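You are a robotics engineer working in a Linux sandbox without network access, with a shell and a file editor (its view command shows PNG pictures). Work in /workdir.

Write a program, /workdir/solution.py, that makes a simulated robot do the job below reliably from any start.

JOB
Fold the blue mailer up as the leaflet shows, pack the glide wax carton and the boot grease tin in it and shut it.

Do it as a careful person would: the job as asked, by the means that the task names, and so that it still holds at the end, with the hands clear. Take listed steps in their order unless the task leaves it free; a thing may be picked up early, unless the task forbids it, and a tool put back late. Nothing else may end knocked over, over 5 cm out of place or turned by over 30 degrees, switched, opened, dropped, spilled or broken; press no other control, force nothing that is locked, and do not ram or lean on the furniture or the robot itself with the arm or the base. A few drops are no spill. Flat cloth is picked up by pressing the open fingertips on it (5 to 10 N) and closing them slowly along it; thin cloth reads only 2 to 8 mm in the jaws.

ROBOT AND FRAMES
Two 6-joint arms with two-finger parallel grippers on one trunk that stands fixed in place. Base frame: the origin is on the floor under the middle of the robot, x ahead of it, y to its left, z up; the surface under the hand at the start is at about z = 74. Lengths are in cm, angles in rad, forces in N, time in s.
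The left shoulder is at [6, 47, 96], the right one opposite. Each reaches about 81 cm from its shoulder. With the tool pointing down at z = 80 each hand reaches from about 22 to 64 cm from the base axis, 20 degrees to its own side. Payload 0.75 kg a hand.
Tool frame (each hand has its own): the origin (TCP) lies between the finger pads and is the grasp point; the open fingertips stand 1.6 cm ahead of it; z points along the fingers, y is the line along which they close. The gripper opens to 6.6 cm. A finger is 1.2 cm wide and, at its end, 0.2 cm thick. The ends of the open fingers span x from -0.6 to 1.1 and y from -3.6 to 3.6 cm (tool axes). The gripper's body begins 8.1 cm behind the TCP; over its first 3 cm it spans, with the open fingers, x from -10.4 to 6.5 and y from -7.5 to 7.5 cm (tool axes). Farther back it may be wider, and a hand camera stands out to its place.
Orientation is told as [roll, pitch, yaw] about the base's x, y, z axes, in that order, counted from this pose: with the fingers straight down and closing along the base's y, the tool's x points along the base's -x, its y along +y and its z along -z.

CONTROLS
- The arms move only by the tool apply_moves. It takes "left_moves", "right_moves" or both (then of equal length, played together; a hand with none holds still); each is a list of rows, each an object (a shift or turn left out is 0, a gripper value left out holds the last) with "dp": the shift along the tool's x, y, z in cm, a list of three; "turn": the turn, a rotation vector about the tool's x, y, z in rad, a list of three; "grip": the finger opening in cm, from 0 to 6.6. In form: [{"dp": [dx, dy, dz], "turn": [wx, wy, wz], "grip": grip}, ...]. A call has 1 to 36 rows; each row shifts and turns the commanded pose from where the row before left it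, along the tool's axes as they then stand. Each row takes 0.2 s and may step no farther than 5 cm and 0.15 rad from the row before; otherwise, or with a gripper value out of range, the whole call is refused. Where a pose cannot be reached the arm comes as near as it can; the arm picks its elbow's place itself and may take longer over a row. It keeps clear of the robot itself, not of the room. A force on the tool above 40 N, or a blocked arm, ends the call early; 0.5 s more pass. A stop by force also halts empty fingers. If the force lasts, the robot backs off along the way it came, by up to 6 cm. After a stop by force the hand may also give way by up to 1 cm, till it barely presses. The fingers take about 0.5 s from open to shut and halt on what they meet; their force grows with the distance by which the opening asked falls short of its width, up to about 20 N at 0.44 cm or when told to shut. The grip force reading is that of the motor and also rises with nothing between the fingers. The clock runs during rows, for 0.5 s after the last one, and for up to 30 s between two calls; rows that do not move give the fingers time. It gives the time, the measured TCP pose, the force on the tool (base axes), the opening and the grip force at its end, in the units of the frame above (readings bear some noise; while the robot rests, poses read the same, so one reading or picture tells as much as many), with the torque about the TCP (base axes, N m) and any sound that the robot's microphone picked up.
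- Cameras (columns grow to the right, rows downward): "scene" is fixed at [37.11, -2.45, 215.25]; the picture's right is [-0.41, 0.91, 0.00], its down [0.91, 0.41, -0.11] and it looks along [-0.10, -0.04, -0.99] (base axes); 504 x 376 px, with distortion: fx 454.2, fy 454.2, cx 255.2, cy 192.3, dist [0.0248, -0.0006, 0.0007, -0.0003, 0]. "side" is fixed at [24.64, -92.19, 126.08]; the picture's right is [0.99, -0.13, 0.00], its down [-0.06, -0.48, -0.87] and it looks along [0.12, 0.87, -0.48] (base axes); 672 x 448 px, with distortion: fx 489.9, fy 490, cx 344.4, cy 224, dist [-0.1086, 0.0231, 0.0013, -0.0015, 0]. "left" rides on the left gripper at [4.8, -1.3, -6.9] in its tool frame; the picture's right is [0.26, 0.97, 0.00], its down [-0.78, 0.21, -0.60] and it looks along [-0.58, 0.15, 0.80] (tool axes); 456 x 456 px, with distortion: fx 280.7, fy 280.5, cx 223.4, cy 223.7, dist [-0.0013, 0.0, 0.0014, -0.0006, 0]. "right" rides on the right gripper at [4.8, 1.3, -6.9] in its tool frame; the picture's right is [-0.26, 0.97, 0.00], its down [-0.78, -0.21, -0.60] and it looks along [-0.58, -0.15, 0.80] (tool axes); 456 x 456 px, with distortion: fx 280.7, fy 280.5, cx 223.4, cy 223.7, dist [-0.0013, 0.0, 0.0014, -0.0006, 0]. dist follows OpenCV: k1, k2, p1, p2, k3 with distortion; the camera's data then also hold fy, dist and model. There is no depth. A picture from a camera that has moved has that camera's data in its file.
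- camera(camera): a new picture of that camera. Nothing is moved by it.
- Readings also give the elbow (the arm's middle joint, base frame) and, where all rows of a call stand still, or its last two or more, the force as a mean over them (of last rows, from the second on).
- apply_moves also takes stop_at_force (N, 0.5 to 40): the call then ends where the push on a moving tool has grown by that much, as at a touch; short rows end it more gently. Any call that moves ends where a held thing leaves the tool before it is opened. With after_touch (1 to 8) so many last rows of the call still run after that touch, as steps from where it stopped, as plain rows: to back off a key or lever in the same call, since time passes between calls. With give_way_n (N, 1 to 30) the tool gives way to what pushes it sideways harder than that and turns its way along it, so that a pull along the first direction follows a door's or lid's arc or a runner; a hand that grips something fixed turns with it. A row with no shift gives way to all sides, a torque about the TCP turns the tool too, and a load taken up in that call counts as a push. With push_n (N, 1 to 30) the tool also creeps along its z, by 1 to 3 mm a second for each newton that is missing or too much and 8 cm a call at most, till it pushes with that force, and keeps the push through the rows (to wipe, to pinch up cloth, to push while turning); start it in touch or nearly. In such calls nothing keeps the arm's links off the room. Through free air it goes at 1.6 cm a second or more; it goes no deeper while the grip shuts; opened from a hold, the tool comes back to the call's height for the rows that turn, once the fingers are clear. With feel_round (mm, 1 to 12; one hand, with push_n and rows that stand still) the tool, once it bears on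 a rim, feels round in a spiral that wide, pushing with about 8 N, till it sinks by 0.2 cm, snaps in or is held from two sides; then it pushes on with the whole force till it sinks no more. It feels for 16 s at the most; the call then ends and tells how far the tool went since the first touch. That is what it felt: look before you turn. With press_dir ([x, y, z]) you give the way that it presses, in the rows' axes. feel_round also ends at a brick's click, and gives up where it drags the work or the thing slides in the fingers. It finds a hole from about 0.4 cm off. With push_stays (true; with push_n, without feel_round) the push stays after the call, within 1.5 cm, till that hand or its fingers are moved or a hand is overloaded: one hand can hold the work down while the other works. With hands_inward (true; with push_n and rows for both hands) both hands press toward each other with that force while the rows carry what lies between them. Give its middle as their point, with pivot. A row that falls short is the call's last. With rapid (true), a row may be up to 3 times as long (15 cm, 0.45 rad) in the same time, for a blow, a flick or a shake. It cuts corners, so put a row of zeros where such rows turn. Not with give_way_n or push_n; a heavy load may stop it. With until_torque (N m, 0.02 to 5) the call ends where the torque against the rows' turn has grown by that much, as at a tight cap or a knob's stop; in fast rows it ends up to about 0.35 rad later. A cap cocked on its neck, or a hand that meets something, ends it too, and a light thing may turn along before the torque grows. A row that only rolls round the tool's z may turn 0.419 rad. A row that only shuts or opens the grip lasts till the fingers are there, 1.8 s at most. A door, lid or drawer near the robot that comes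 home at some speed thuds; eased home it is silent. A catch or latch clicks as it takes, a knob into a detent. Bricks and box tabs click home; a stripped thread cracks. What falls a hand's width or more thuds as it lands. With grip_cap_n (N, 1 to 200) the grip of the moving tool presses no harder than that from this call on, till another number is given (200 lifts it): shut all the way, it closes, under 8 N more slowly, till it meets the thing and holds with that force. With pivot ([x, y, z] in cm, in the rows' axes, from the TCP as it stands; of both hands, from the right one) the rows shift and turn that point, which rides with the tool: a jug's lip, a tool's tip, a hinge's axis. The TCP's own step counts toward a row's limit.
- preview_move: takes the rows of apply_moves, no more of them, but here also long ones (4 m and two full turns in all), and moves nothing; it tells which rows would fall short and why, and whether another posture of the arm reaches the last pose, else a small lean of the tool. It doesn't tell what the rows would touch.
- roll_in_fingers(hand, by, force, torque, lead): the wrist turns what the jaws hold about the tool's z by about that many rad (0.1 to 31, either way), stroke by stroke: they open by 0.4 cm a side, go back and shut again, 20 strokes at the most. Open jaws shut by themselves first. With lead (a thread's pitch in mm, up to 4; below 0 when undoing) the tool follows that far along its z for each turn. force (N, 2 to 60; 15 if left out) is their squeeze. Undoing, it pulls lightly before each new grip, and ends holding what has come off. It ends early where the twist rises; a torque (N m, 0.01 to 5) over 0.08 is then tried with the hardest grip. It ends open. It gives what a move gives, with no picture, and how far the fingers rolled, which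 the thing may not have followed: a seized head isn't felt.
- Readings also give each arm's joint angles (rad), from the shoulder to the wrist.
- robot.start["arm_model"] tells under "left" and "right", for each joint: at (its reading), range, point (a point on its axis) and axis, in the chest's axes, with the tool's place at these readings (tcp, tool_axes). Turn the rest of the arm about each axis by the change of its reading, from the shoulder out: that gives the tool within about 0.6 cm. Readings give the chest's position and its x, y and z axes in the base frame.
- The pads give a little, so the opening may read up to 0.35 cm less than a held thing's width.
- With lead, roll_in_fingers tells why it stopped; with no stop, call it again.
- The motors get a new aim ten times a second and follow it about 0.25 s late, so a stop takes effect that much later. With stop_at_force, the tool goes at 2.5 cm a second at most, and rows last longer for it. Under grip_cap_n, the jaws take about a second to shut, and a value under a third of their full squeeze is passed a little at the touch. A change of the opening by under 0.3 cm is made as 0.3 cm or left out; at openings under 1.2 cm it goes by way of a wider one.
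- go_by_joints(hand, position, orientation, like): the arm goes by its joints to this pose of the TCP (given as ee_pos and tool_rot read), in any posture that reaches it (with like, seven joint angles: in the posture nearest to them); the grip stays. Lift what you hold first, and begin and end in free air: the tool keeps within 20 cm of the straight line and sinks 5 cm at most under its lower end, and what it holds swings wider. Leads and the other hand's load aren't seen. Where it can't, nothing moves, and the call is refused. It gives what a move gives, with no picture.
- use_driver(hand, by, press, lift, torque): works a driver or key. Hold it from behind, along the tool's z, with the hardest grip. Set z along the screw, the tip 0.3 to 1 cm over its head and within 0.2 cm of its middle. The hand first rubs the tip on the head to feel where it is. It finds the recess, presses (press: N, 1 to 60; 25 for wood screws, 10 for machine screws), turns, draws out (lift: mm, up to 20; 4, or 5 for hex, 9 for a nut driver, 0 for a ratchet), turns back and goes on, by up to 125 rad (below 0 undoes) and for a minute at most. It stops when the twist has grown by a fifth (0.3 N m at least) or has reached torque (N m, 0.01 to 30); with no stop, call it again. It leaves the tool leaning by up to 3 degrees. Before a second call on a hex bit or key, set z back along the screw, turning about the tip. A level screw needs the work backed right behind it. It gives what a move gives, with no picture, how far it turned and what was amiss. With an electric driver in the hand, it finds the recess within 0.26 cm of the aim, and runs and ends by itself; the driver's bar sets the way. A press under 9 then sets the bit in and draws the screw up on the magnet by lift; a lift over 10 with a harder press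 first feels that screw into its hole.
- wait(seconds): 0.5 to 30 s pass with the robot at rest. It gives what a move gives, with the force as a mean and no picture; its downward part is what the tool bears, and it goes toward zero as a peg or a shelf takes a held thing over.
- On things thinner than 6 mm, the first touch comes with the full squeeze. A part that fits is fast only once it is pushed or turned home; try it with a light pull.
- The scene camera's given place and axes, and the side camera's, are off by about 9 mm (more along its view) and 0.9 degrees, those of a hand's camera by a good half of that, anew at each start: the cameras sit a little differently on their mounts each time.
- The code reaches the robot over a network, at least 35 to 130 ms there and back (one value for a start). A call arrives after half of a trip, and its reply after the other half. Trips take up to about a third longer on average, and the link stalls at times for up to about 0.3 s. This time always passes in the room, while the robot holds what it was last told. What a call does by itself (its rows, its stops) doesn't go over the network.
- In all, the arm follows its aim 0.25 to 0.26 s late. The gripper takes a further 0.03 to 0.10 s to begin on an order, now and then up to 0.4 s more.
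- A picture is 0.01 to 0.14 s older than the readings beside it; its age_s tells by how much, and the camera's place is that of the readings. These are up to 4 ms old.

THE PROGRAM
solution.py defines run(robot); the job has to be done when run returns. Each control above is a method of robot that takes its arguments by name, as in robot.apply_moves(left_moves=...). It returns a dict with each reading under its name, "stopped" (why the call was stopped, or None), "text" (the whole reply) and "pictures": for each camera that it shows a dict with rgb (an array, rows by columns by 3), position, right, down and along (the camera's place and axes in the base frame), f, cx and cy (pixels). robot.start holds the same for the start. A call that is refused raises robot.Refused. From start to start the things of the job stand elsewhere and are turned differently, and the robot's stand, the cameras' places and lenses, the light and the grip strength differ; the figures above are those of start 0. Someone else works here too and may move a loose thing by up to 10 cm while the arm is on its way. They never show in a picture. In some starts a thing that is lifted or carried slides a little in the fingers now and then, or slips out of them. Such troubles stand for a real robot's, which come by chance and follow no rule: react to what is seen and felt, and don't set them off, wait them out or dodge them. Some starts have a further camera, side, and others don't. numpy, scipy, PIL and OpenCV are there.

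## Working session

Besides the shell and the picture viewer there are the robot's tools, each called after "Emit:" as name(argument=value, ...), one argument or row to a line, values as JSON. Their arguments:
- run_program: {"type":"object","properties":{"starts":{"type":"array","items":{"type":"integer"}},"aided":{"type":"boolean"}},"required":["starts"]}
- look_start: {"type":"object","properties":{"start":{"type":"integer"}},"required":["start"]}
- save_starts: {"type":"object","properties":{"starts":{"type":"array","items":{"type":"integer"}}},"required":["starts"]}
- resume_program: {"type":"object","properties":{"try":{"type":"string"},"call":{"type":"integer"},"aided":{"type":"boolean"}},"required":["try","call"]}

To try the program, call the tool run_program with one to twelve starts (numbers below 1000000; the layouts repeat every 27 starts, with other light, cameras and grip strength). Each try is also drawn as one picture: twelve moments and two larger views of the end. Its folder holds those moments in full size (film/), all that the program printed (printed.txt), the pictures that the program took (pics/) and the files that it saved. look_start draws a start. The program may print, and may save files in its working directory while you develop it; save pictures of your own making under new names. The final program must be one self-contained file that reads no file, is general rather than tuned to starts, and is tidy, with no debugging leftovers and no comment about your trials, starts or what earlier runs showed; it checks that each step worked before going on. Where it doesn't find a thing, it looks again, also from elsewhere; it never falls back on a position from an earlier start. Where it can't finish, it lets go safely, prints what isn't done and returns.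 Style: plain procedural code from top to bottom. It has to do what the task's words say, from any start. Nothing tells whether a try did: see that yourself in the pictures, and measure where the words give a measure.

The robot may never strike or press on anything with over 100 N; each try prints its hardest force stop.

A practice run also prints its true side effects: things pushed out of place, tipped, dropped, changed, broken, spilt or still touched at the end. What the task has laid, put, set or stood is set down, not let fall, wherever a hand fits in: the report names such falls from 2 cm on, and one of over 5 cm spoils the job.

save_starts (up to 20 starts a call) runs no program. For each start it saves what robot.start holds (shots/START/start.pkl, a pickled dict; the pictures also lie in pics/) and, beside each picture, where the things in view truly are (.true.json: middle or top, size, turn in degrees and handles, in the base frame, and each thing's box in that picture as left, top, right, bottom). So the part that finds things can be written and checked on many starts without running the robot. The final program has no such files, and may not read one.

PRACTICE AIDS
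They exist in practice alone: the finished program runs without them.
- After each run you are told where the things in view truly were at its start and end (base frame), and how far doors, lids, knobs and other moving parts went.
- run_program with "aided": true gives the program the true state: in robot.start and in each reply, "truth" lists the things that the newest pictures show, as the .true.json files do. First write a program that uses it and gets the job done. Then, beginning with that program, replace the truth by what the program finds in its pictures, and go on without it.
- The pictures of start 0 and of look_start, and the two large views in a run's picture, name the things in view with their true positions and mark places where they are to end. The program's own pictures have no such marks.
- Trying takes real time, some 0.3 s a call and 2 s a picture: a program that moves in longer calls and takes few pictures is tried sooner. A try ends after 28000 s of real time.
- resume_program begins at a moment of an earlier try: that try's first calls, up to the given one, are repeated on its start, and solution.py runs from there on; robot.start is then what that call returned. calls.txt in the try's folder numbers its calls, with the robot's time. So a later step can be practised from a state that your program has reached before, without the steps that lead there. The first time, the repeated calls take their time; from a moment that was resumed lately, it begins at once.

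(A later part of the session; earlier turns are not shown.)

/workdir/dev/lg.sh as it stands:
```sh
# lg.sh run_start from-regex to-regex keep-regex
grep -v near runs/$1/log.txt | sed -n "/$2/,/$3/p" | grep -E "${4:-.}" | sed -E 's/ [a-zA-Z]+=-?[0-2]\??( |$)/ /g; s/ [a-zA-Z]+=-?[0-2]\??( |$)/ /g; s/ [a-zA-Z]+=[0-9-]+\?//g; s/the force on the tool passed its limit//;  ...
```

Emit:
run_program(
  starts=[1,4,8,14,19,23],
  aided=true,
)

```text
start 1: the program ran to its end; ended at 1158 s after 618 calls; force stops 1, the hardest at 44 N; side effects: none; picture: runs/056_start1/film.png
truly, at the start (base frame, cm): blue mailer middle [28.4, 2.2, 74.1], turned -80.0 degrees; glide wax carton middle [54.6, 26.4, 74.9], turned 37.0 degrees; blue mailer inside top [28.8, 2.3, 74.3], turned -80.0 degrees; boot grease tin middle [40.0, -29.0, 74.9], turned -120.0 degrees; blue mailer left back ear middle [35.1, 15.0, 74.1], turned to 0.0 degrees (shut 90.0, open 0.0); blue mailer left lid wing middle [43.9, 15.5, 74.1], turned to 0.0 degrees (shut 90.0, open 0.0); blue mailer right wall top middle [31.1, -13.6, 74.1], turned to 0.0 degrees (shut 90.0, open 0.0); blue mailer right outer wall middle [30.5, -10.1, 74.1], turned to -0.0 degrees (shut 90.0, open 0.0); blue mailer back wall middle [37.1, 3.6, 74.1], turned to -0.0 degrees (shut 90.0, open 0.0); blue mailer lid middle [45.6, 5.1, 74.1], turned to -0.0 degrees (shut 90.0, open 0.0); blue mailer right inner wall middle [31.6, -17.0, 74.1], turned to 0.0 degrees (shut 90.0, open 0.0); blue mailer right back ear middle [38.9, -7.7, 74.1], turned to 0.0 degrees (shut 90.0, open 0.0); blue mailer left outer wall middle [26.3, 14.5, 74.1], turned to -0.0 degrees (shut 90.0, open 0.0); blue mailer left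 wall top middle [25.8, 18.0, 74.1], turned to 0.0 degrees (shut 90.0, open 0.0); blue mailer right front ear middle [21.8, -10.6, 74.1], turned to -0.0 degrees (shut 90.0, open 0.0); blue mailer left inner wall middle [25.2, 21.3, 74.1], turned to 0.0 degrees (shut 90.0, open 0.0)
truly, at the end (base frame, cm): blue mailer middle [31.4, 16.0, 76.4], turned -113.0 degrees; glide wax carton middle [39.0, 22.2, 76.1], turned -20.0 degrees; blue mailer inside top [31.8, 15.8, 76.6], turned -113.0 degrees; boot grease tin middle [34.4, -9.5, 74.9], turned 39.0 degrees; blue mailer left lid wing middle [39.3, 20.6, 90.5], turned to 1.4 degrees (shut 90.0, open 0.0); blue mailer left wall top middle [34.3, 22.6, 84.8], turned to 89.4 degrees (shut 90.0, open 0.0); blue mailer left outer wall middle [34.7, 23.6, 81.8], turned to 89.6 degrees (shut 90.0, open 0.0); blue mailer left inner wall middle [34.4, 23.0, 81.7], turned to 90.0 degrees (shut 90.0, open 0.0); blue mailer lid middle [35.3, 11.2, 87.9], turned to -0.1 degrees (shut 90.0, open 0.0); blue mailer tuck flap middle [34.3, 9.4, 95.9], turned to 0.7 degrees (shut 90.0, open 0.0); blue mailer front wall middle [25.9, 17.5, 79.5], turned to 89.5 degrees (shut 90.0, open 0.0); blue mailer back wall middle [36.3, 13.1, 79.5], turned to 91.0 degrees (shut 90.0, open 0.0); blue mailer right wall top middle [27.4, 6.5, 80.4], turned to 80.6 degrees (shut 90.0, open 0.0); blue mailer right inner wall middle [27.8, 7.5, 77.5], turned to 98.7 degrees (shut 90.0, open 0.0); blue mailer right front ear middle [24.8, 8.5, 77.2], turned to 89.5 degrees (shut 90.0, open 0.0); blue mailer right outer wall middle [27.6, 6.9, 77.2], turned to 89.6 degrees (shut 90.0, open 0.0)
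truly, parts that move: blue mailer left back ear turns from 90 (shut) to 0 (open) degrees: 0 at the start, 0 to 167.9 on the way, 89.9 at the end; blue mailer left lid wing turns from 90 (shut) to 0 (open) degrees: 0 at the start, 0 to 1.5 on the way, 1.4 at the end; blue mailer right wall top turns from 90 (shut) to 0 (open) degrees: 0 at the start, -0.1 to 90.3 on the way, 80.6 at the end; blue mailer right outer wall turns from 90 (shut) to 0 (open) degrees: -0 at the start, -0.5 to 90.4 on the way, 89.6 at the end; blue mailer back wall turns from 90 (shut) to 0 (open) degrees: -0 at the start, -0 to 91 on the way, 91 at the end; blue mailer lid turns from 90 (shut) to 0 (open) degrees: -0 at the start, -1.2 to 4.9 on the way, -0.1 at the end; blue mailer right inner wall turns from 90 (shut) to 0 (open) degrees: 0 at the start, 0 to 107.7 on the way, 98.7 at the end; blue mailer right back ear turns from 90 (shut) to 0 (open) degrees: 0 at the start, 0 to 148.4 on the way, 89.5 at the end
TROUBLE the mailer does not look as it should

start 4: the program ran to its end; ended at 1049 s after 560 calls; force stops 1, the hardest at 44 N; side effects: none; picture: runs/056_start4/film.png
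truly, at the start (base frame, cm): blue mailer middle [28.8, -8.7, 74.1], turned -66.0 degrees; glide wax carton middle [42.4, 24.0, 74.9], turned 115.0 degrees; blue mailer inside top [29.2, -8.5, 74.3], turned -66.0 degrees; boot grease tin middle [39.6, -47.5, 74.9], turned 108.0 degrees; blue mailer right inner wall middle [36.6, -26.4, 74.1], turned to 0.0 degrees (shut 90.0, open 0.0); blue mailer right wall top middle [35.3, -23.3, 74.1], turned to 0.0 degrees (shut 90.0, open 0.0); blue mailer left back ear middle [32.1, 5.3, 74.1], turned to 0.0 degrees (shut 90.0, open 0.0); blue mailer left lid wing middle [40.5, 8.0, 74.1], turned to 0.0 degrees (shut 90.0, open 0.0); blue mailer right outer wall middle [33.8, -20.1, 74.1], turned to -0.0 degrees (shut 90.0, open 0.0); blue mailer back wall middle [36.8, -5.1, 74.1], turned to -0.0 degrees (shut 90.0, open 0.0); blue mailer right front ear middle [25.5, -22.7, 74.1], turned to -0.0 degrees (shut 90.0, open 0.0); blue mailer right back ear middle [41.4, -15.7, 74.1], turned to 0.0 degrees (shut 90.0, open 0.0); blue mailer lid middle [44.7, -1.6, 74.1], turned to -0.0 degrees (shut 90.0, open 0.0); blue mailer left outer wall middle [23.7, 2.8, 74.1], turned to -0.0 degrees (shut 90.0, open 0.0); blue mailer left wall top middle [22.3, 5.9, 74.1], turned to 0.0 degrees (shut 90.0, open 0.0); blue mailer left inner wall middle [20.9, 9.1, 74.1], turned to 0.0 degrees (shut 90.0, open 0.0)
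truly, at the end (base frame, cm): blue mailer middle [37.5, -15.3, 74.2], turned -100.0 degrees; glide wax carton middle [39.0, -11.7, 75.2], turned 171.0 degrees; blue mailer inside top [37.9, -15.4, 74.3], turned -100.0 degrees; boot grease tin middle [44.5, -47.1, 74.9], turned 108.0 degrees; blue mailer right lid wing middle [37.7, -26.0, 84.4], turned to -6.0 degrees (shut 90.0, open 0.0); blue mailer right wall top middle [36.0, -24.2, 80.5], turned to 88.2 degrees (shut 90.0, open 0.0); blue mailer right outer wall middle [35.9, -24.5, 77.3], turned to 89.6 degrees (shut 90.0, open 0.0); blue mailer tuck flap middle [33.3, -14.6, 89.8], turned to 3.0 degrees (shut 90.0, open 0.0); blue mailer right inner wall middle [36.1, -23.8, 77.4], turned to 91.2 degrees (shut 90.0, open 0.0); blue mailer right back ear middle [39.2, -24.7, 77.2], turned to 89.5 degrees (shut 90.0, open 0.0); blue mailer lid middle [39.3, -15.6, 84.2], turned to 47.5 degrees (shut 90.0, open 0.0); blue mailer front wall middle [31.9, -14.3, 77.3], turned to 89.4 degrees (shut 90.0, open 0.0); blue mailer back wall middle [43.2, -16.3, 77.3], turned to 88.9 degrees (shut 90.0, open 0.0); blue mailer left wall top middle [39.0, -6.4, 80.4], turned to 95.0 degrees (shut 90.0, open 0.0); blue mailer left lid wing middle [41.1, -5.2, 84.3], turned to -0.9 degrees (shut 90.0, open 0.0); blue mailer left inner wall middle [39.0, -6.7, 77.3], turned to 85.4 degrees (shut 90.0, open 0.0)
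truly, parts that move: blue mailer right inner wall turns from 90 (shut) to 0 (open) degrees: 0 at the start, -0.1 to 110.1 on the way, 91.2 at the end; blue mailer right wall top turns from 90 (shut) to 0 (open) degrees: 0 at the start, 0 to 94.7 on the way, 88.2 at the end; blue mailer left back ear turns from 90 (shut) to 0 (open) degrees: 0 at the start, 0 to 169.8 on the way, 89.5 at the end; blue mailer left lid wing turns from 90 (shut) to 0 (open) degrees: 0 at the start, -11.3 to 1.4 on the way, -0.9 at the end; blue mailer right outer wall turns from 90 (shut) to 0 (open) degrees: -0 at the start, -0.2 to 90.4 on the way, 89.6 at the end; blue mailer back wall turns from 90 (shut) to 0 (open) degrees: -0 at the start, -0 to 89.1 on the way, 88.9 at the end; blue mailer right front ear turns from 90 (shut) to 0 (open) degrees: -0 at the start, -2.6 to 147.6 on the way, 89.5 at the end; blue mailer right back ear turns from 90 (shut) to 0 (open) degrees: 0 at the start, 0 to 150.7 on the way, 89.5 at the end
TROUBLE the glide wax carton is not to be seen

start 8: the program ran to its end; ended at 1114 s after 608 calls; force stops 5, the hardest at 56 N; side effects: none; picture: runs/056_start8/film.png
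truly, at the start (base frame, cm): blue mailer middle [33.9, -4.4, 74.1], turned -108.0 degrees; glide wax carton middle [35.9, 27.5, 74.9], turned 83.0 degrees; blue mailer inside top [34.3, -4.5, 74.3], turned -108.0 degrees; boot grease tin middle [43.9, -29.7, 74.9], turned -32.0 degrees; blue mailer left front ear middle [29.2, 9.2, 74.1], turned to -0.0 degrees (shut 90.0, open 0.0); blue mailer left wall top middle [38.8, 10.8, 74.1], turned to 0.0 degrees (shut 90.0, open 0.0); blue mailer left outer wall middle [37.7, 7.5, 74.1], turned to -0.0 degrees (shut 90.0, open 0.0); blue mailer left inner wall middle [39.9, 14.1, 74.1], turned to 0.0 degrees (shut 90.0, open 0.0); blue mailer right outer wall middle [30.1, -16.3, 74.1], turned to -0.0 degrees (shut 90.0, open 0.0); blue mailer right wall top middle [29.0, -19.6, 74.1], turned to 0.0 degrees (shut 90.0, open 0.0); blue mailer right back ear middle [38.6, -18.0, 74.1], turned to 0.0 degrees (shut 90.0, open 0.0); blue mailer left back ear middle [45.7, 3.9, 74.1], turned to 0.0 degrees (shut 90.0, open 0.0); blue mailer right inner wall middle [28.0, -22.9, 74.1], turned to 0.0 degrees (shut 90.0, open 0.0); blue mailer front wall middle [25.6, -1.7, 74.1], turned to 0.0 degrees (shut 90.0, open 0.0); blue mailer right front ear middle [22.1, -12.7, 74.1], turned to -0.0 degrees (shut 90.0, open 0.0); blue mailer back wall middle [42.3, -7.1, 74.1], turned to -0.0 degrees (shut 90.0, open 0.0)
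truly, at the end (base frame, cm): blue mailer middle [40.5, -8.9, 74.1], turned -169.0 degrees; glide wax carton middle [44.1, -9.4, 75.2], turned -79.0 degrees; blue mailer inside top [40.6, -9.3, 74.3], turned -169.0 degrees; boot grease tin middle [43.9, -29.7, 74.9], turned -32.0 degrees; blue mailer right lid wing middle [30.8, -13.8, 85.2], turned to -1.3 degrees (shut 90.0, open 0.0); blue mailer tuck flap middle [40.8, -10.2, 92.5], turned to -53.6 degrees (shut 90.0, open 0.0); blue mailer lid middle [41.1, -11.8, 85.2], turned to 30.9 degrees (shut 90.0, open 0.0); blue mailer right back ear middle [32.3, -13.8, 77.2], turned to 89.5 degrees (shut 90.0, open 0.0); blue mailer right wall top middle [31.7, -10.7, 80.4], turned to 91.9 degrees (shut 90.0, open 0.0); blue mailer back wall middle [41.6, -14.5, 77.3], turned to 89.5 degrees (shut 90.0, open 0.0); blue mailer right outer wall middle [31.4, -10.7, 77.3], turned to 89.6 degrees (shut 90.0, open 0.0); blue mailer right inner wall middle [32.1, -10.6, 77.3], turned to 87.5 degrees (shut 90.0, open 0.0); blue mailer front wall middle [39.5, -3.5, 77.3], turned to 91.2 degrees (shut 90.0, open 0.0); blue mailer right front ear middle [31.1, -7.6, 77.1], turned to 89.5 degrees (shut 90.0, open 0.0); blue mailer left lid wing middle [51.4, -9.8, 85.2], turned to -1.3 degrees (shut 90.0, open 0.0); blue mailer left wall top middle [49.4, -7.2, 80.4], turned to 92.6 degrees (shut 90.0, open 0.0)
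truly, parts that move: blue mailer left front ear turns from 90 (shut) to 0 (open) degrees: -0 at the start, -2 to 142.9 on the way, 89.5 at the end; blue mailer left wall top turns from 90 (shut) to 0 (open) degrees: 0 at the start, -0.1 to 99.2 on the way, 92.6 at the end; blue mailer left outer wall turns from 90 (shut) to 0 (open) degrees: -0 at the start, -0 to 90.4 on the way, 89.6 at the end; blue mailer left inner wall turns from 90 (shut) to 0 (open) degrees: 0 at the start, 0 to 107.7 on the way, 86.7 at the end; blue mailer right outer wall turns from 90 (shut) to 0 (open) degrees: -0 at the start, -0.1 to 90.4 on the way, 89.6 at the end; blue mailer right wall top turns from 90 (shut) to 0 (open) degrees: 0 at the start, -0.1 to 92.2 on the way, 91.9 at the end; blue mailer right back ear turns from 90 (shut) to 0 (open) degrees: 0 at the start, 0 to 154.6 on the way, 89.5 at the end; blue mailer left back ear turns from 90 (shut) to 0 (open) degrees: 0 at the start, 0 to 158.4 on the way, 89.5 at the end
TROUBLE the left hand cannot reach [ 45.5 -10.9  84.5]

start 14: the program ran to its end; ended at 1183 s after 619 calls; force stops 0; side effects: coach mailer lid is still touched; picture: runs/056_start14/film.png
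truly, at the start (base frame, cm): blue mailer middle [34.6, 7.0, 74.1], turned -116.0 degrees; glide wax carton middle [40.1, 37.9, 74.9], turned -143.0 degrees; blue mailer inside top [34.9, 6.8, 74.3], turned -116.0 degrees; boot grease tin middle [48.3, -30.7, 74.9], turned -52.0 degrees; blue mailer left inner wall middle [43.0, 24.5, 74.1], turned to 0.0 degrees (shut 90.0, open 0.0); blue mailer left wall top middle [41.5, 21.4, 74.1], turned to 0.0 degrees (shut 90.0, open 0.0); blue mailer left outer wall middle [40.0, 18.3, 74.1], turned to -0.0 degrees (shut 90.0, open 0.0); blue mailer left front ear middle [31.7, 21.1, 74.1], turned to -0.0 degrees (shut 90.0, open 0.0); blue mailer right back ear middle [37.4, -7.1, 74.1], turned to 0.0 degrees (shut 90.0, open 0.0); blue mailer right wall top middle [27.7, -7.4, 74.1], turned to 0.0 degrees (shut 90.0, open 0.0); blue mailer right inner wall middle [26.2, -10.5, 74.1], turned to 0.0 degrees (shut 90.0, open 0.0); blue mailer right outer wall middle [29.2, -4.3, 74.1], turned to -0.0 degrees (shut 90.0, open 0.0); blue mailer left back ear middle [47.4, 13.6, 74.1], turned to 0.0 degrees (shut 90.0, open 0.0); blue mailer right lid wing middle [45.8, -10.0, 74.1], turned to 0.0 degrees (shut 90.0, open 0.0); blue mailer right front ear middle [21.8, 0.4, 74.1], turned to -0.0 degrees (shut 90.0, open 0.0); blue mailer back wall middle [42.5, 3.2, 74.1], turned to -0.0 degrees (shut 90.0, open 0.0)
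truly, at the end (base frame, cm): blue mailer middle [32.7, -0.7, 74.5], turned -85.0 degrees; glide wax carton middle [31.8, 2.9, 75.4], turned -178.0 degrees; blue mailer inside top [33.1, -0.6, 74.6], turned -85.0 degrees; boot grease tin middle [32.7, -3.0, 75.7], turned 113.0 degrees; blue mailer right lid wing middle [39.1, -10.3, 86.7], turned to 1.5 degrees (shut 90.0, open 0.0); blue mailer right wall top middle [33.5, -9.4, 81.1], turned to 81.1 degrees (shut 90.0, open 0.0); blue mailer lid middle [38.2, 0.2, 86.3], turned to -0.3 degrees (shut 90.0, open 0.0); blue mailer right back ear middle [36.6, -9.2, 77.8], turned to 89.5 degrees (shut 90.0, open 0.0); blue mailer right inner wall middle [33.5, -9.2, 78.1], turned to 98.2 degrees (shut 90.0, open 0.0); blue mailer right outer wall middle [33.5, -9.9, 78.0], turned to 89.6 degrees (shut 90.0, open 0.0); blue mailer tuck flap middle [35.9, 0.2, 93.4], turned to 54.9 degrees (shut 90.0, open 0.0); blue mailer back wall middle [38.3, 0.0, 77.7], turned to 90.2 degrees (shut 90.0, open 0.0); blue mailer right front ear middle [30.4, -9.8, 77.8], turned to 89.5 degrees (shut 90.0, open 0.0); blue mailer front wall middle [27.1, -1.1, 77.6], turned to 89.5 degrees (shut 90.0, open 0.0); blue mailer left lid wing middle [36.9, 10.6, 86.0], turned to 10.8 degrees (shut 90.0, open 0.0); blue mailer left wall top middle [31.9, 8.5, 80.5], turned to 82.7 degrees (shut 90.0, open 0.0)
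truly, parts that move: blue mailer left inner wall turns from 90 (shut) to 0 (open) degrees: 0 at the start, 0 to 108 on the way, 96.6 at the end; blue mailer left wall top turns from 90 (shut) to 0 (open) degrees: 0 at the start, -0.1 to 98.9 on the way, 82.7 at the end; blue mailer left outer wall turns from 90 (shut) to 0 (open) degrees: -0 at the start, -0.2 to 90.4 on the way, 89.6 at the end; blue mailer left front ear turns from 90 (shut) to 0 (open) degrees: -0 at the start, -1.7 to 151.4 on the way, 89.5 at the end; blue mailer right back ear turns from 90 (shut) to 0 (open) degrees: 0 at the start, 0 to 153.8 on the way, 89.5 at the end; blue mailer right wall top turns from 90 (shut) to 0 (open) degrees: 0 at the start, -0.1 to 92.4 on the way, 81.1 at the end; blue mailer right inner wall turns from 90 (shut) to 0 (open) degrees: 0 at the start, 0 to 107.2 on the way, 98.2 at the end; blue mailer right outer wall turns from 90 (shut) to 0 (open) degrees: -0 at the start, -0.3 to 90.4 on the way, 89.6 at the end
TROUBLE the left wing does not fold

start 19: the program ran to its end; ended at 1393 s after 696 calls; force stops 1, the hardest at 40 N; side effects: none; picture: runs/056_start19/film.png
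truly, at the start (base frame, cm): blue mailer middle [32.5, 4.2, 74.1], turned -120.0 degrees; glide wax carton middle [40.9, 38.0, 74.9], turned 163.0 degrees; blue mailer inside top [32.8, 4.0, 74.3], turned -120.0 degrees; boot grease tin middle [29.7, -31.4, 74.9], turned -167.0 degrees; blue mailer right back ear middle [34.2, -10.0, 74.1], turned to 0.0 degrees (shut 90.0, open 0.0); blue mailer right outer wall middle [26.2, -6.6, 74.1], turned to -0.0 degrees (shut 90.0, open 0.0); blue mailer back wall middle [40.1, -0.2, 74.1], turned to -0.0 degrees (shut 90.0, open 0.0); blue mailer right wall top middle [24.4, -9.6, 74.1], turned to 0.0 degrees (shut 90.0, open 0.0); blue mailer right lid wing middle [42.3, -13.7, 74.1], turned to 0.0 degrees (shut 90.0, open 0.0); blue mailer right inner wall middle [22.7, -12.5, 74.1], turned to 0.0 degrees (shut 90.0, open 0.0); blue mailer lid middle [47.5, -4.5, 74.1], turned to -0.0 degrees (shut 90.0, open 0.0); blue mailer right front ear middle [19.2, -1.3, 74.1], turned to -0.0 degrees (shut 90.0, open 0.0); blue mailer front wall middle [24.9, 8.7, 74.1], turned to 0.0 degrees (shut 90.0, open 0.0); blue mailer left back ear middle [45.7, 9.8, 74.1], turned to 0.0 degrees (shut 90.0, open 0.0); blue mailer tuck flap middle [54.7, -8.7, 74.1], turned to -0.0 degrees (shut 90.0, open 0.0); blue mailer left lid wing middle [52.9, 4.5, 74.1], turned to 0.0 degrees (shut 90.0, open 0.0)
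truly, at the end (base frame, cm): blue mailer middle [34.2, 0.4, 74.1], turned -87.0 degrees; glide wax carton middle [34.1, 4.0, 75.2], turned -172.0 degrees; blue mailer inside top [34.6, 0.4, 74.3], turned -87.0 degrees; boot grease tin middle [34.0, -2.2, 75.2], turned -11.0 degrees; blue mailer left wall top middle [33.7, 9.4, 80.5], turned to 82.5 degrees (shut 90.0, open 0.0); blue mailer left outer wall middle [33.6, 9.7, 77.3], turned to 89.6 degrees (shut 90.0, open 0.0); blue mailer left front ear middle [30.5, 9.2, 77.2], turned to 89.5 degrees (shut 90.0, open 0.0); blue mailer left inner wall middle [33.7, 9.0, 77.4], turned to 96.8 degrees (shut 90.0, open 0.0); blue mailer left back ear middle [36.8, 9.6, 77.1], turned to 89.5 degrees (shut 90.0, open 0.0); blue mailer left lid wing middle [33.9, 8.0, 78.0], turned to 103.2 degrees (shut 90.0, open 0.0); blue mailer right wall top middle [34.7, -8.6, 80.5], turned to 81.4 degrees (shut 90.0, open 0.0); blue mailer right outer wall middle [34.7, -9.0, 77.3], turned to 89.6 degrees (shut 90.0, open 0.0); blue mailer lid middle [34.2, 0.4, 80.2], turned to 91.5 degrees (shut 90.0, open 0.0); blue mailer right front ear middle [31.5, -8.8, 77.2], turned to 89.5 degrees (shut 90.0, open 0.0); blue mailer right inner wall middle [34.7, -8.2, 77.5], turned to 97.9 degrees (shut 90.0, open 0.0); blue mailer right back ear middle [37.8, -8.4, 77.1], turned to 89.5 degrees (shut 90.0, open 0.0)
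truly, parts that move: blue mailer right back ear turns from 90 (shut) to 0 (open) degrees: 0 at the start, 0 to 152.9 on the way, 89.5 at the end; blue mailer right outer wall turns from 90 (shut) to 0 (open) degrees: -0 at the start, -0.2 to 90.4 on the way, 89.6 at the end; blue mailer back wall turns from 90 (shut) to 0 (open) degrees: -0 at the start, -0 to 91.2 on the way, 90.9 at the end; blue mailer right wall top turns from 90 (shut) to 0 (open) degrees: 0 at the start, -0.1 to 93.8 on the way, 81.4 at the end; blue mailer right lid wing turns from 90 (shut) to 0 (open) degrees: 0 at the start, 0 to 172 on the way, 103.2 at the end; blue mailer right inner wall turns from 90 (shut) to 0 (open) degrees: 0 at the start, 0 to 110.2 on the way, 97.9 at the end; blue mailer lid turns from 90 (shut) to 0 (open) degrees: -0 at the start, -1.2 to 91.5 on the way, 91.5 at the end; blue mailer right front ear turns from 90 (shut) to 0 (open) degrees: -0 at the start, -2.3 to 144.4 on the way, 89.5 at the end

start 23: the program ran to its end; ended at 1323 s after 689 calls; force stops 2, the hardest at 40 N; side effects: none; picture: runs/056_start23/film.png
truly, at the start (base frame, cm): blue mailer middle [28.0, -7.3, 74.1], turned -96.0 degrees; glide wax carton middle [36.5, 24.9, 74.9], turned 140.0 degrees; blue mailer inside top [28.4, -7.3, 74.3], turned -96.0 degrees; boot grease tin middle [31.6, -35.9, 74.9], turned -38.0 degrees; blue mailer left back ear middle [37.7, 3.3, 74.1], turned to 0.0 degrees (shut 90.0, open 0.0); blue mailer left outer wall middle [29.2, 5.2, 74.1], turned to -0.0 degrees (shut 90.0, open 0.0); blue mailer left wall top middle [29.5, 8.6, 74.1], turned to 0.0 degrees (shut 90.0, open 0.0); blue mailer right back ear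 middle [35.5, -19.5, 74.1], turned to 0.0 degrees (shut 90.0, open 0.0); blue mailer left inner wall middle [29.9, 12.1, 74.1], turned to 0.0 degrees (shut 90.0, open 0.0); blue mailer left lid wing middle [46.4, 1.5, 74.1], turned to 0.0 degrees (shut 90.0, open 0.0); blue mailer right outer wall middle [26.8, -19.7, 74.1], turned to -0.0 degrees (shut 90.0, open 0.0); blue mailer right wall top middle [26.5, -23.2, 74.1], turned to 0.0 degrees (shut 90.0, open 0.0); blue mailer right lid wing middle [44.4, -19.4, 74.1], turned to 0.0 degrees (shut 90.0, open 0.0); blue mailer back wall middle [36.8, -8.1, 74.1], turned to -0.0 degrees (shut 90.0, open 0.0); blue mailer right inner wall middle [26.1, -26.6, 74.1], turned to 0.0 degrees (shut 90.0, open 0.0); blue mailer left front ear middle [20.5, 5.0, 74.1], turned to -0.0 degrees (shut 90.0, open 0.0)
truly, at the end (base frame, cm): blue mailer middle [31.1, 2.0, 74.1], turned -86.0 degrees; glide wax carton middle [44.0, 3.4, 74.9], turned 2.0 degrees; blue mailer inside top [31.5, 2.0, 74.3], turned -86.0 degrees; boot grease tin middle [32.7, -1.4, 75.2], turned 123.0 degrees; blue mailer left wall top middle [30.5, 11.0, 80.5], turned to 82.9 degrees (shut 90.0, open 0.0); blue mailer left outer wall middle [30.5, 11.3, 77.3], turned to 89.6 degrees (shut 90.0, open 0.0); blue mailer left back ear middle [33.6, 11.2, 77.1], turned to 89.5 degrees (shut 90.0, open 0.0); blue mailer left lid wing middle [30.7, 10.2, 77.9], turned to 89.1 degrees (shut 90.0, open 0.0); blue mailer left inner wall middle [30.5, 10.6, 77.4], turned to 96.4 degrees (shut 90.0, open 0.0); blue mailer left front ear middle [27.3, 10.8, 77.2], turned to 89.5 degrees (shut 90.0, open 0.0); blue mailer lid middle [31.2, 2.0, 80.2], turned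 to 91.5 degrees (shut 90.0, open 0.0); blue mailer right wall top middle [31.7, -7.0, 80.5], turned to 81.6 degrees (shut 90.0, open 0.0); blue mailer back wall middle [36.7, 2.4, 77.3], turned to 90.9 degrees (shut 90.0, open 0.0); blue mailer right outer wall middle [31.7, -7.3, 77.3], turned to 89.6 degrees (shut 90.0, open 0.0); blue mailer right front ear middle [28.5, -7.2, 77.2], turned to 89.5 degrees (shut 90.0, open 0.0); blue mailer right inner wall middle [31.7, -6.6, 77.5], turned to 97.7 degrees (shut 90.0, open 0.0)
truly, parts that move: blue mailer left back ear turns from 90 (shut) to 0 (open) degrees: 0 at the start, 0 to 158.5 on the way, 89.5 at the end; blue mailer left outer wall turns from 90 (shut) to 0 (open) degrees: -0 at the start, -0.3 to 90.4 on the way, 89.6 at the end; blue mailer left wall top turns from 90 (shut) to 0 (open) degrees: 0 at the start, 0 to 99.3 on the way, 82.9 at the end; blue mailer right back ear turns from 90 (shut) to 0 (open) degrees: 0 at the start, 0 to 147.8 on the way, 89.5 at the end; blue mailer left inner wall turns from 90 (shut) to 0 (open) degrees: 0 at the start, 0 to 99.1 on the way, 96.4 at the end; blue mailer left lid wing turns from 90 (shut) to 0 (open) degrees: 0 at the start, 0 to 172 on the way, 89.1 at the end; blue mailer right outer wall turns from 90 (shut) to 0 (open) degrees: -0 at the start, -0.1 to 90.4 on the way, 89.6 at the end; blue mailer right wall top turns from 90 (shut) to 0 (open) degrees: 0 at the start, -0.1 to 92.4 on the way, 81.6 at the end
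```

```bash
cd /workdir; for s in 1 4 8; do echo "--- $s"; grep -v near runs/056_start$s/log.txt | grep -B1 -A40 "SAVED lock_sides" | sed -E 's/ (l|r)(be|fe|iw|ow|wt)=[0-9-]+\??//g; s/ [a-zA-Z]+=[0-9-]+\?//g' | cut -c1-170 | head -30; done
```

```text
--- 1
540 obs l M33.3,-0.4,4 ag=558/168 d=0,0.3,0.2 !row=84/90 !riw=103/99 !lwt=78/82 !lfe=82/90 | F=90 B=90
540 SAVED lock_sides t 1036
540 == pack_things
544 find l [49.5,28] 18 [50.5,28.6,74.9]
547 see l [51.1,27.9] 11 [50.5,28.6,74.9]
556 picked [18.82,28.3,0.55] e [0,0.1,-0] F [16,-6,-0] 4.12 M[33.8,-0.9],4 llw=1 
568 see l [33.6,4.1] 10 [34,3.9,76.1]
573 obs l M33.3,-6.2,1 ag=548/190 d=0,0.3,0.5 !row=85/90 !riw=103/99 !lwt=78/89 | F=90 B=90
577 find r [43.5,-29] 15 [44.5,-29.1,74.9]
580 see r [43.8,-29.2] 13 [44.5,-29.1,74.9]
588 picked [9.94,-23,0.44] e [-0.1,0,-0.1] F [3,1,6] 5.06 M[33.8,-6.7],1 B=90 F=89 llw=1 
597 down [0.58,-3.14,0.54] e [0,-0.2,-0.1] F [-1,-1,3] 5.06 M[31.4,16],-23,t14 llw=1 
603 see r [33.9,-9.4] 13 [34.4,-9.5,74.9]
608 obs r M30.4,-9.5,6 ag=13/650 d=-0.4,-25.7,29.5 !riw=103/99 !lwt=78/89 !liw=98/90 !lfe=82/90 | F=91 B=89
612 obs r M28.5,9.2,7 ag=51/191 d=-2.3,-7,30.5 !B=106/91 !lwt=109/89 !lfe=96/90 !F=85/90 | F=85 B=106
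616 obs r M24,4.3,36 ag=26/174 d=-6.8,-11.9,59.6 !B=109/91 !low=110/90 !lwt=98/89 !lfe=72/90 !F=75/90 | F=75 B=109 heel=-2
616 TROUBLE the mailer does not look as it should
--- 4
489 obs l M33,-0.1,3 ag=601/56 d=0,0.2,-0.2 !lbe=84/90 !rfe=86/90 | F=90 B=88
489 SAVED lock_sides t 929
489 == pack_things
493 find l [44,29.5] 16 [44.9,28.7,74.9]
496 see l [44.9,29.4] 12 [44.9,28.7,74.9]
503 picked [12.57,28.46,0.45] e [0.2,-0,-0.1] F [-4,2,4] 4.12 M[33.7,-0.4],3 B=89 llw=1 
511 down [0.64,3.1,0.97] e [0.1,-0.3,0.3] F [-4,9,5] 4.12 M[33.7,-0.4],3 B=89 F=89 
517 see l [36.7,2.6] 6 [34.4,2.8,75.2]
522 find l [33.8,2.5] 14 [34.4,2.8,75.2]
525 see l [32.9,2.2] 3 [34.7,2.8,75.2]
529 find l [34,2.5] 14 [34.7,2.8,75.2]
536 picked [1.28,2.57,0.39] e [0,0,-0.2] F [-1,-1,6] 0.0 M[37.5,-15.3],-10,t1 F=89 T=3 llw=-10 rlw=-18 
542 find l [66.5,58.2] 0 [39,-11.7,75.2]
546 find l [54,24.5] 0 [39,-11.7,75.2]
550 find l [64.5,47] 0 [39,-11.7,75.2]
554 find l [18,-8] 0 [39,-11.7,75.2]
558 find l [51.8,50] 0 [39,-11.7,75.2]
558 TROUBLE the glide wax carton is not to be seen
--- 8
491 obs l M33.1,-0.3,4 ag=507/174 d=-0,0.1,0.3 !lfe=80/90 | F=90 B=90
491 SAVED lock_sides t 925
491 == pack_things
495 find l [43.8,28.2] 17 [43.7,29.1,74.9]
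498 see l [44,28] 9 [43.7,29.1,74.9]
509 picked [12.96,28.26,0.74] e [0,-0.1,0.2] F [8,-4,0] 4.12 M[32.9,0],4 B=90 
516 down [0.81,3.19,1.11] e [0.3,-0.2,0.3] F [-0,-0,4] 4.12 M[32.9,0],4 B=90 F=89 
522 see l [37.4,3.9] 3 [33.5,3.3,75.2]
527 find l [36.8,4] 6 [33.5,3.3,75.2]
528   STOP stopped in row 22 (left hand): the force on the tool passed its limit at 40 N (the readings are from after the stop); the commanded pose is now the measured on
530 see l [30.8,3.4] 2 [33.8,2.2,75.6]
534 find l [37.5,2.5] 5 [34,2.1,75.2]
535   STOP stopped in row 22 (left hand): the force on the tool passed its limit at 56 N (the readings are from after the stop); the commanded pose is now the measured on
537   STOP stopped in row 1 (left hand): the force on the tool passed its limit at 41 N (the readings are from after the stop); the commanded pose is now the measured one
538 picked [10.18,2.17,6.09] e [-0.4,-0.1,0.1] F [-0,-2,-1] 4.66 M[31,-2.1],-15,t57 B=88 F=90 L=68 T=-93 llw=-6 
544 find l [40,37.2] 0 [37.3,0.8,75.2]
548 find l [37,1.8] 0 [37.3,0.8,75.2]
552 find l [37.5,1.5] 10 [37.3,0.8,75.2]
555 see l [38.4,0.3] 15 [38,-0.1,76.7]
558 see l [37.7,1.1] 3 [39.7,-1.4,75.2]
563 find l [40,-0.8] 0 [39.7,-1.4,75.2]
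567 find l [39.2,-1] 0 [39.7,-1.4,75.2]
571 find l [39.8,-0.5] 12 [39.7,-1.4,75.2]
574 see l [38.8,0.7] 3 [40,-1.8,76.1]
578 find l [40.5,-1.5] 0 [40.6,-2.2,75.2]
582 find l [40.2,-1.5] 0 [40.6,-2.2,75.2]
586 find l [41,-1.2] 13 [40.6,-2.2,75.2]
589   STOP stopped in row 1 (left hand): the force on the tool passed its limit at 43 N (the readings are from after the stop); the commanded pose is now the measured one
590   STOP stopped in row 10 (left hand): the force on the tool passed its limit at 40 N (the readings are from after the stop); the commanded pose is now the measured on
591 picked [8.88,-4.29,6.39] e [0.4,0.3,0.1] F [3,-5,-2] 3.29 M[40.6,-8.9],-79 B=90 F=91 L=31 llw=-1 
```

```bash
cd /workdir && for s in 14 19 23; do echo "--- $s"; grep -v near runs/056_start$s/log.txt | grep -B1 -A60 "SAVED lock_sides" | sed -E 's/ (l|r)(be|fe|iw|ow|wt)=[0-9-]+\??//g; s/ [a-zA-Z]+=[0-9-]+\?//g' | cut -c1-170 | head -48; done
```

```text
--- 14
481 obs l M34.2,0.3,4 ag=594/139 d=-0,0.2,-0.3 !row=85/90 | F=90 B=88
481 SAVED lock_sides t 931
481 == pack_things
485 find l [44.5,39.5] 16 [44.8,38.3,74.9]
488 see l [42.8,40.2] 10 [44.8,38.3,74.9]
495 picked [12.35,37.92,0.29] e [-0.3,0.1,-0.3] F [0,1,4] 4.1 M[34.8,-0.3],4 llw=1 
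502 down [0.54,3.39,0.66] e [-0,-0,0.1] F [1,-2,3] 4.1 M[34.8,-0.3],4 B=89 F=89 
508 see l [31.6,2.9] 6 [34.5,3.4,75.2]
513 obs l M33.9,0.5,3 ag=557/185 d=-0.1,0.2,-0.4 !row=86/90 | F=90 B=89
517 find r [47.5,-30.2] 15 [48.3,-30.7,74.9]
520 see r [48.1,-30.2] 13 [48.3,-30.7,74.9]
527 picked [12.49,-31.34,0.46] e [-0.1,0,-0.1] F [-3,-1,4] 5.08 M[34.6,-0.1],3 llw=1 
534 down [0.6,-3.08,0.89] e [0,-0.2,0.1] F [-2,-3,6] 5.08 M[34.6,-0.1],3 B=89 F=89 
540 see r [34.6,-2.4] 14 [35,-2.9,75.2]
545 obs r M34,0.1,3 ag=533/135 d=0.1,-0.1,-0.3 !rbe=83/90 !lbe=94/90 | F=90 B=89
545 SAVED pack_things t 1041
545 == fold_lid
555 obs l M32.6,0.1,4 ag=485/190 d=-0,-0.1,-0.5 !rbe=83/90 | F=90 B=89
564 112 [2.33,5.12,16.42] e [0.2,-0.1,0.5] F [-5,3,8] 0.2 M[33.4,-0.5],4,t1 B=90 L=2 T=109 llw=1 
573 obs l M32.6,-0.2,4 ag=429/86 d=-0,-0,-0.3 !rbe=83/90 | F=90 B=90 T=59
590 obs l M32,-0.2,5 ag=437/64 d=-0.1,0,-0.4 !rbe=83/90 !riw=102/98 !llw=0/6 | F=90 B=90 T=58
603 obs l M32,-0.3,5 ag=425/91 d=-0.1,-0.1,-0.2 !rbe=83/90 !riw=103/98 !row=85/90 !llw=0/9 | F=90 B=90 T=56
617 obs l M32,-0.4,5 ag=408/79 d=-0.1,-0.1,-0.3 !rbe=83/90 !riw=103/98 !row=84/90 !llw=0/11 | F=90 B=90 T=56
617 TROUBLE the left wing does not fold
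--- 19
518 obs l M32.9,-0.1,5 ag=568/200 d=0,0.4,0.3 !row=84/90 !lbe=82/90 !lfe=83/90 | F=90 B=89
518 SAVED lock_sides t 1000
518 == pack_things
522 find l [44.2,38] 19 [44.3,38.9,74.9]
525 see l [42.6,39.3] 7 [44.3,38.9,74.9]
533 picked [14.59,38.02,0.57] e [0.1,-0.1,-0] F [-5,1,4] 4.1 M[32.8,-0.6],4 llw=1 
541 down [0.93,3.33,1.08] e [0.4,-0,0.4] F [-3,8,6] 4.1 M[32.8,-0.6],4 B=89 F=89 
547 see l [30.4,2.6] 5 [33.4,3.4,75.2]
552 obs l M32.7,0.1,3 ag=572/175 d=0.1,0.3,0.1 !row=84/90 !lbe=81/90 !lfe=82/90 | F=90 B=89
556 find r [44,-31.5] 16 [43.9,-31.8,74.9]
559 see r [44.2,-31.8] 13 [43.9,-31.8,74.9]
567 picked [10.01,-32.33,0.63] e [0.2,0.2,0] F [-5,-2,4] 5.04 M[32.6,-0.3],3 
573 down [0.62,-2.92,0.94] e [0,-0,0.2] F [-4,-6,7] 5.04 M[32.6,-0.2],3 B=89 F=89 
579 see r [33.7,-2.7] 14 [33.6,-2.7,75.2]
584 obs r M32.9,-0.1,3 ag=486/126 d=0.3,-0.1,-0.3 !rbe=82/90 !riw=102/98 !lbe=81/90 !lfe=82/90 | F=92 B=89
584 SAVED pack_things t 1115
584 == fold_lid
595 obs l M32.4,0.2,4 ag=480/196 d=0.1,0.1,0.3 !rbe=82/90 | F=90 B=90
602 112 [2.13,5.24,16.24] e [0.1,0,0.3] F [-4,4,9] 0.2 M[32.4,0],5 B=90 L=1 T=110 
611 obs l M32.1,0,5 ag=393/143 d=0,-0.3,-0.1 !rbe=82/90 | F=89 B=91 T=59
625 obs l M31.4,0.1,6 ag=367/104 d=-0.2,-0.1,0.2 !rbe=82/90 !llw=0/10 | F=90 B=90 T=55
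640 obs r M32,-0.5,7 ag=420/102 d=0.3,-0,-1.1 !lbe=80/90 !T=59/55 !llw=-0/172 !lfe=80/90 | F=91 B=89 T=59
657 obs r M31.4,-0.8,6 ag=366/124 d=0.2,-0,-0.8 !rlw=0/13 !lbe=80/90 !llw=0/172 !lfe=80/90 | F=92 B=90 T=59
679 obs l M31.9,-0.1,6 ag=398/54 d=-0,-0,0.1 !lbe=80/90 !llw=99/103 !lfe=80/90 | F=90 B=90 T=58 llw=99 rlw=101
679 SAVED fold_lid t 1324
679 == shut_mailer
682 flap [4.05,1.98,15.72] e [-0.2,-0,0.5] F [-0,1,7] 4.62 M[31.9,-0.2],6 B=90 F=90 L=4 T=101 llw=103 rlw=104 
683 corner [4.12,1.9,15.57] e [-0.1,-0.1,0.3] F [0,0,5] 3.34 M[31.9,-0.2],6 B=90 F=90 L=4 T=115 llw=103 rlw=103 
684 lid50 [-2.47,2.06,11.05] e [-0.3,-0.3,0.7] F [1,-6,5] 2.53 M[32.2,0],6 B=91 F=90 L=55 T=115 llw=103 rlw=103 
686 lid70 [-3.34,2.32,7.71] e [-0.1,-0.1,0.2] F [0,-2,4] 0.0 M[33.9,0.2],4 F=90 L=83 T=96 llw=103 rlw=103 
687 rolled [-4.11,2.26,7.56] e [0,-0.1,0.3] F [0,-2,-6] 4.61 M[34.2,0.3],3 F=90 L=83 T=96 llw=103 rlw=103 
688 90 [-4.56,2.28,6.48] e [-0,-0.1,0.4] F [-5,9,3] 4.61 M[34.2,0.3],3 F=89 L=90 T=89 llw=103 rlw=103 
689 press [-4.63,2.56,6.28] e [0.1,-0.4,0.9] F [6,-13,1] 4.61 M[34.2,0.3],3 F=89 L=92 T=88 llw=103 rlw=103 
696 obs l M34.3,0.8,4 ag=388/45 d=0,0.2,0.3 !rbe=81/90 !lbe=80/90 !llw=99/103 !lfe=79/90 | F=90 B=92 L=89 T=87 llw=99 rlw=101
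696 SAVED shut_mailer t 1393
--- 23
492 obs l M33.3,-0.4,4 ag=636/165 d=0,0.2,-0.3  | F=90 B=89
492 SAVED lock_sides t 911
492 == pack_things
496 find l [44,28] 17 [44.5,28.2,74.9]
499 see l [44.4,28] 9 [44.5,28.2,74.9]
506 picked [12.89,28.43,0.35] e [0.2,-0.1,-0.2] F [-3,1,2] 0.0 M[33.3,-1.1],3 B=89 llw=1 
512 find l [47.2,23] 14 [49,22.7,74.9]
515 see l [49.2,22.8] 8 [49,22.7,74.9]
522 picked [17.02,22.86,0.48] e [0.1,-0.1,-0.1] F [-9,4,4] 4.14 M[33.3,-1.1],3 B=89 llw=1 
527   STOP stopped in row 1 (left hand): the force on the tool passed its limit at 40 N (the readings are from after the stop); the commanded pose is now the measured one
528   STOP stopped in row 11 (left hand): the force on the tool passed its limit at 40 N (the readings are from after the stop); the commanded pose is now the measured on
528 down [0.8,1.49,5.75] e [-0,0,-0] F [-2,5,1] 4.14 M[25.9,-10.2],12 B=91 F=90 L=17 llw=5 stopped in row 11 (left hand): the force on the tool passed its limit at 40 N (
534 see l [31,1.8] 4 [34.2,0.5,74.9]
539 obs l M30.4,-4.7,-15 ag=74/456 d=5,5.5,-30.6 !rbe=85/90 !L=-0/6 | F=90 B=91
543 obs l M25.5,-11,15 ag=452/32 d=0,-0.7,-0.8 !lwt=90/83 !rbe=102/90 !rwt=85/82 !B=95/91 !rfe=127/90 !L=0/6 | F=91 B=95
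547 find r [43.8,-35.8] 15 [43.5,-36.5,74.9]
550 see r [43.8,-36] 13 [43.5,-36.5,74.9]
554 picked [11.42,-28.75,0.49] e [0.1,0.2,-0.1] F [-1,-2,3] 5.07 M[25.4,-10.7],15 B=91 L=6 llw=1 
564   STOP None ["e arm can: row 3 (row 3: the arm would meet the robot's body; short by 0.4 cm and 0.0 rad)"]
564 down [0.48,-2.96,1.73] e [0,0,0] F [-2,-6,4] 5.07 M[25.4,-10.8],15 B=91 F=90 L=6 
570 see r [26.8,-13.6] 14 [26.8,-14,75.2]
575 obs r M25.7,-11.2,15 ag=369/51 d=0.2,-0.5,-0.7 !lbe=84/90 !lwt=88/83 !rbe=101/90 !rwt=85/82 !rfe=126/90 !L=0/5 | F=88 B=94
575 SAVED pack_things t 1044
575 == fold_lid
587 obs l M31.7,-0.2,3 ag=278/165 d=-0.3,-0.3,-0.3 !lwt=90/83 !rbe=101/90 !rfe=126/90 | F=91 B=93
591 obs l M32,0.1,4 ag=521/141 d=-0,-0.1,0.1 !rbe=72/90 !row=83/90 !rwt=93/82 !riw=91/98 !rfe=9/90 | F=90 B=90
597 112 [2.11,5.06,16.16] e [0.2,-0.1,0.3] F [-4,4,8] 0.18 M[32.5,-0.2],3 B=90 L=3 T=107 llw=1 rlw=1 
606 obs l M32.2,0.1,3 ag=499/148 d=-0.1,-0.1,-0.4 !rbe=71/90 !row=83/90 !rwt=94/82 !riw=91/98 !rfe=9/90 !T=60/54 | F=89 B=90 T=60
619 obs l M31.8,0.5,4 ag=389/100 d=-0.2,0.1,-0.5 !rbe=71/90 !llw=0/12 !row=81/90 !rwt=95/82 !riw=92/98 !rfe=9/90 | F=90 B=91 T=57
634 obs r M31.9,-0.3,6 ag=427/126 d=0,0,-0.8 !low=80/90 !liw=104/96 !llw=0/172 !rwt=96/82 !lfe=83/90 !T=59/54 | F=90 B=90 T=59
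651 obs r M31.5,-0.5,4 ag=353/113 d=0.1,0,-1.3 !low=80/90 !liw=104/96 !llw=0/172 !rwt=96/82 !rlw=0/12 !lfe=84/90 !T=59/54 | F=90 B=91 T=59 R=2
672 obs l M32.5,1.6,2 ag=417/31 d=-0.1,0.1,-0.6 !low=81/90 !liw=105/96 !row=86/90 !rwt=96/82 !rlw=109/104 !lfe=82/90 !L=0/4 !T=60/54 | F=90 B=93 T=60 llw=84 rlw=109
672 SAVED fold_lid t 1256
672 == shut_mailer
676 flap [3.11,1.78,15.49] e [-0.3,-0.2,0.4] F [2,0,7] 4.4 M[32.6,1],2 B=90 F=90 L=10 T=99 llw=84 rlw=103 
677 corner [3.22,1.85,15.16] e [-0.1,-0.1,0.1] F [5,-3,8] 3.37 M[32.5,1.1],2 B=91 F=90 L=9 T=115 llw=84 rlw=103 
678 lid50 [-2.93,2.22,10.2] e [-0.2,-0.1,0.3] F [3,-11,0] 2.66 M[32.5,1.6],2 B=91 F=90 L=61 T=115 llw=88 rlw=103 
679 lid70 [-3.65,2.27,7.2] e [-0,-0.1,0.2] F [-0,1,5] 2.37 M[32.8,1.8],2 B=91 F=90 L=81 T=115 llw=89 rlw=103 
680 rolled [-4.24,2.43,7.33] e [0.3,0.1,0.4] F [-1,1,-2] 4.62 M[31.5,2],4 B=90 F=88 L=80 T=97 llw=89 rlw=103 
681 90 [-4.46,2.33,6.41] e [0.5,-0,0.7] F [-4,10,11] 4.55 M[31.3,2],4 B=91 F=87 L=92 T=88 llw=89 rlw=103 
682 press [-4.49,2.31,6.41] e [0.7,-0.6,1.4] F [4,-8,11] 4.55 M[31.3,2],4 B=91 F=87 L=92 T=88 llw=89 rlw=103 
689 obs l M31.1,2.5,4 ag=354/16 d=-0.1,0.1,-0.2 !liw=106/96 !llw=84/89 !rwt=96/82 !riw=93/98 !lfe=81/90 !rfe=9/90 | F=90 B=91 L=90 T=87 llw=84 rlw=109
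689 SAVED shut_mailer t 1323
```

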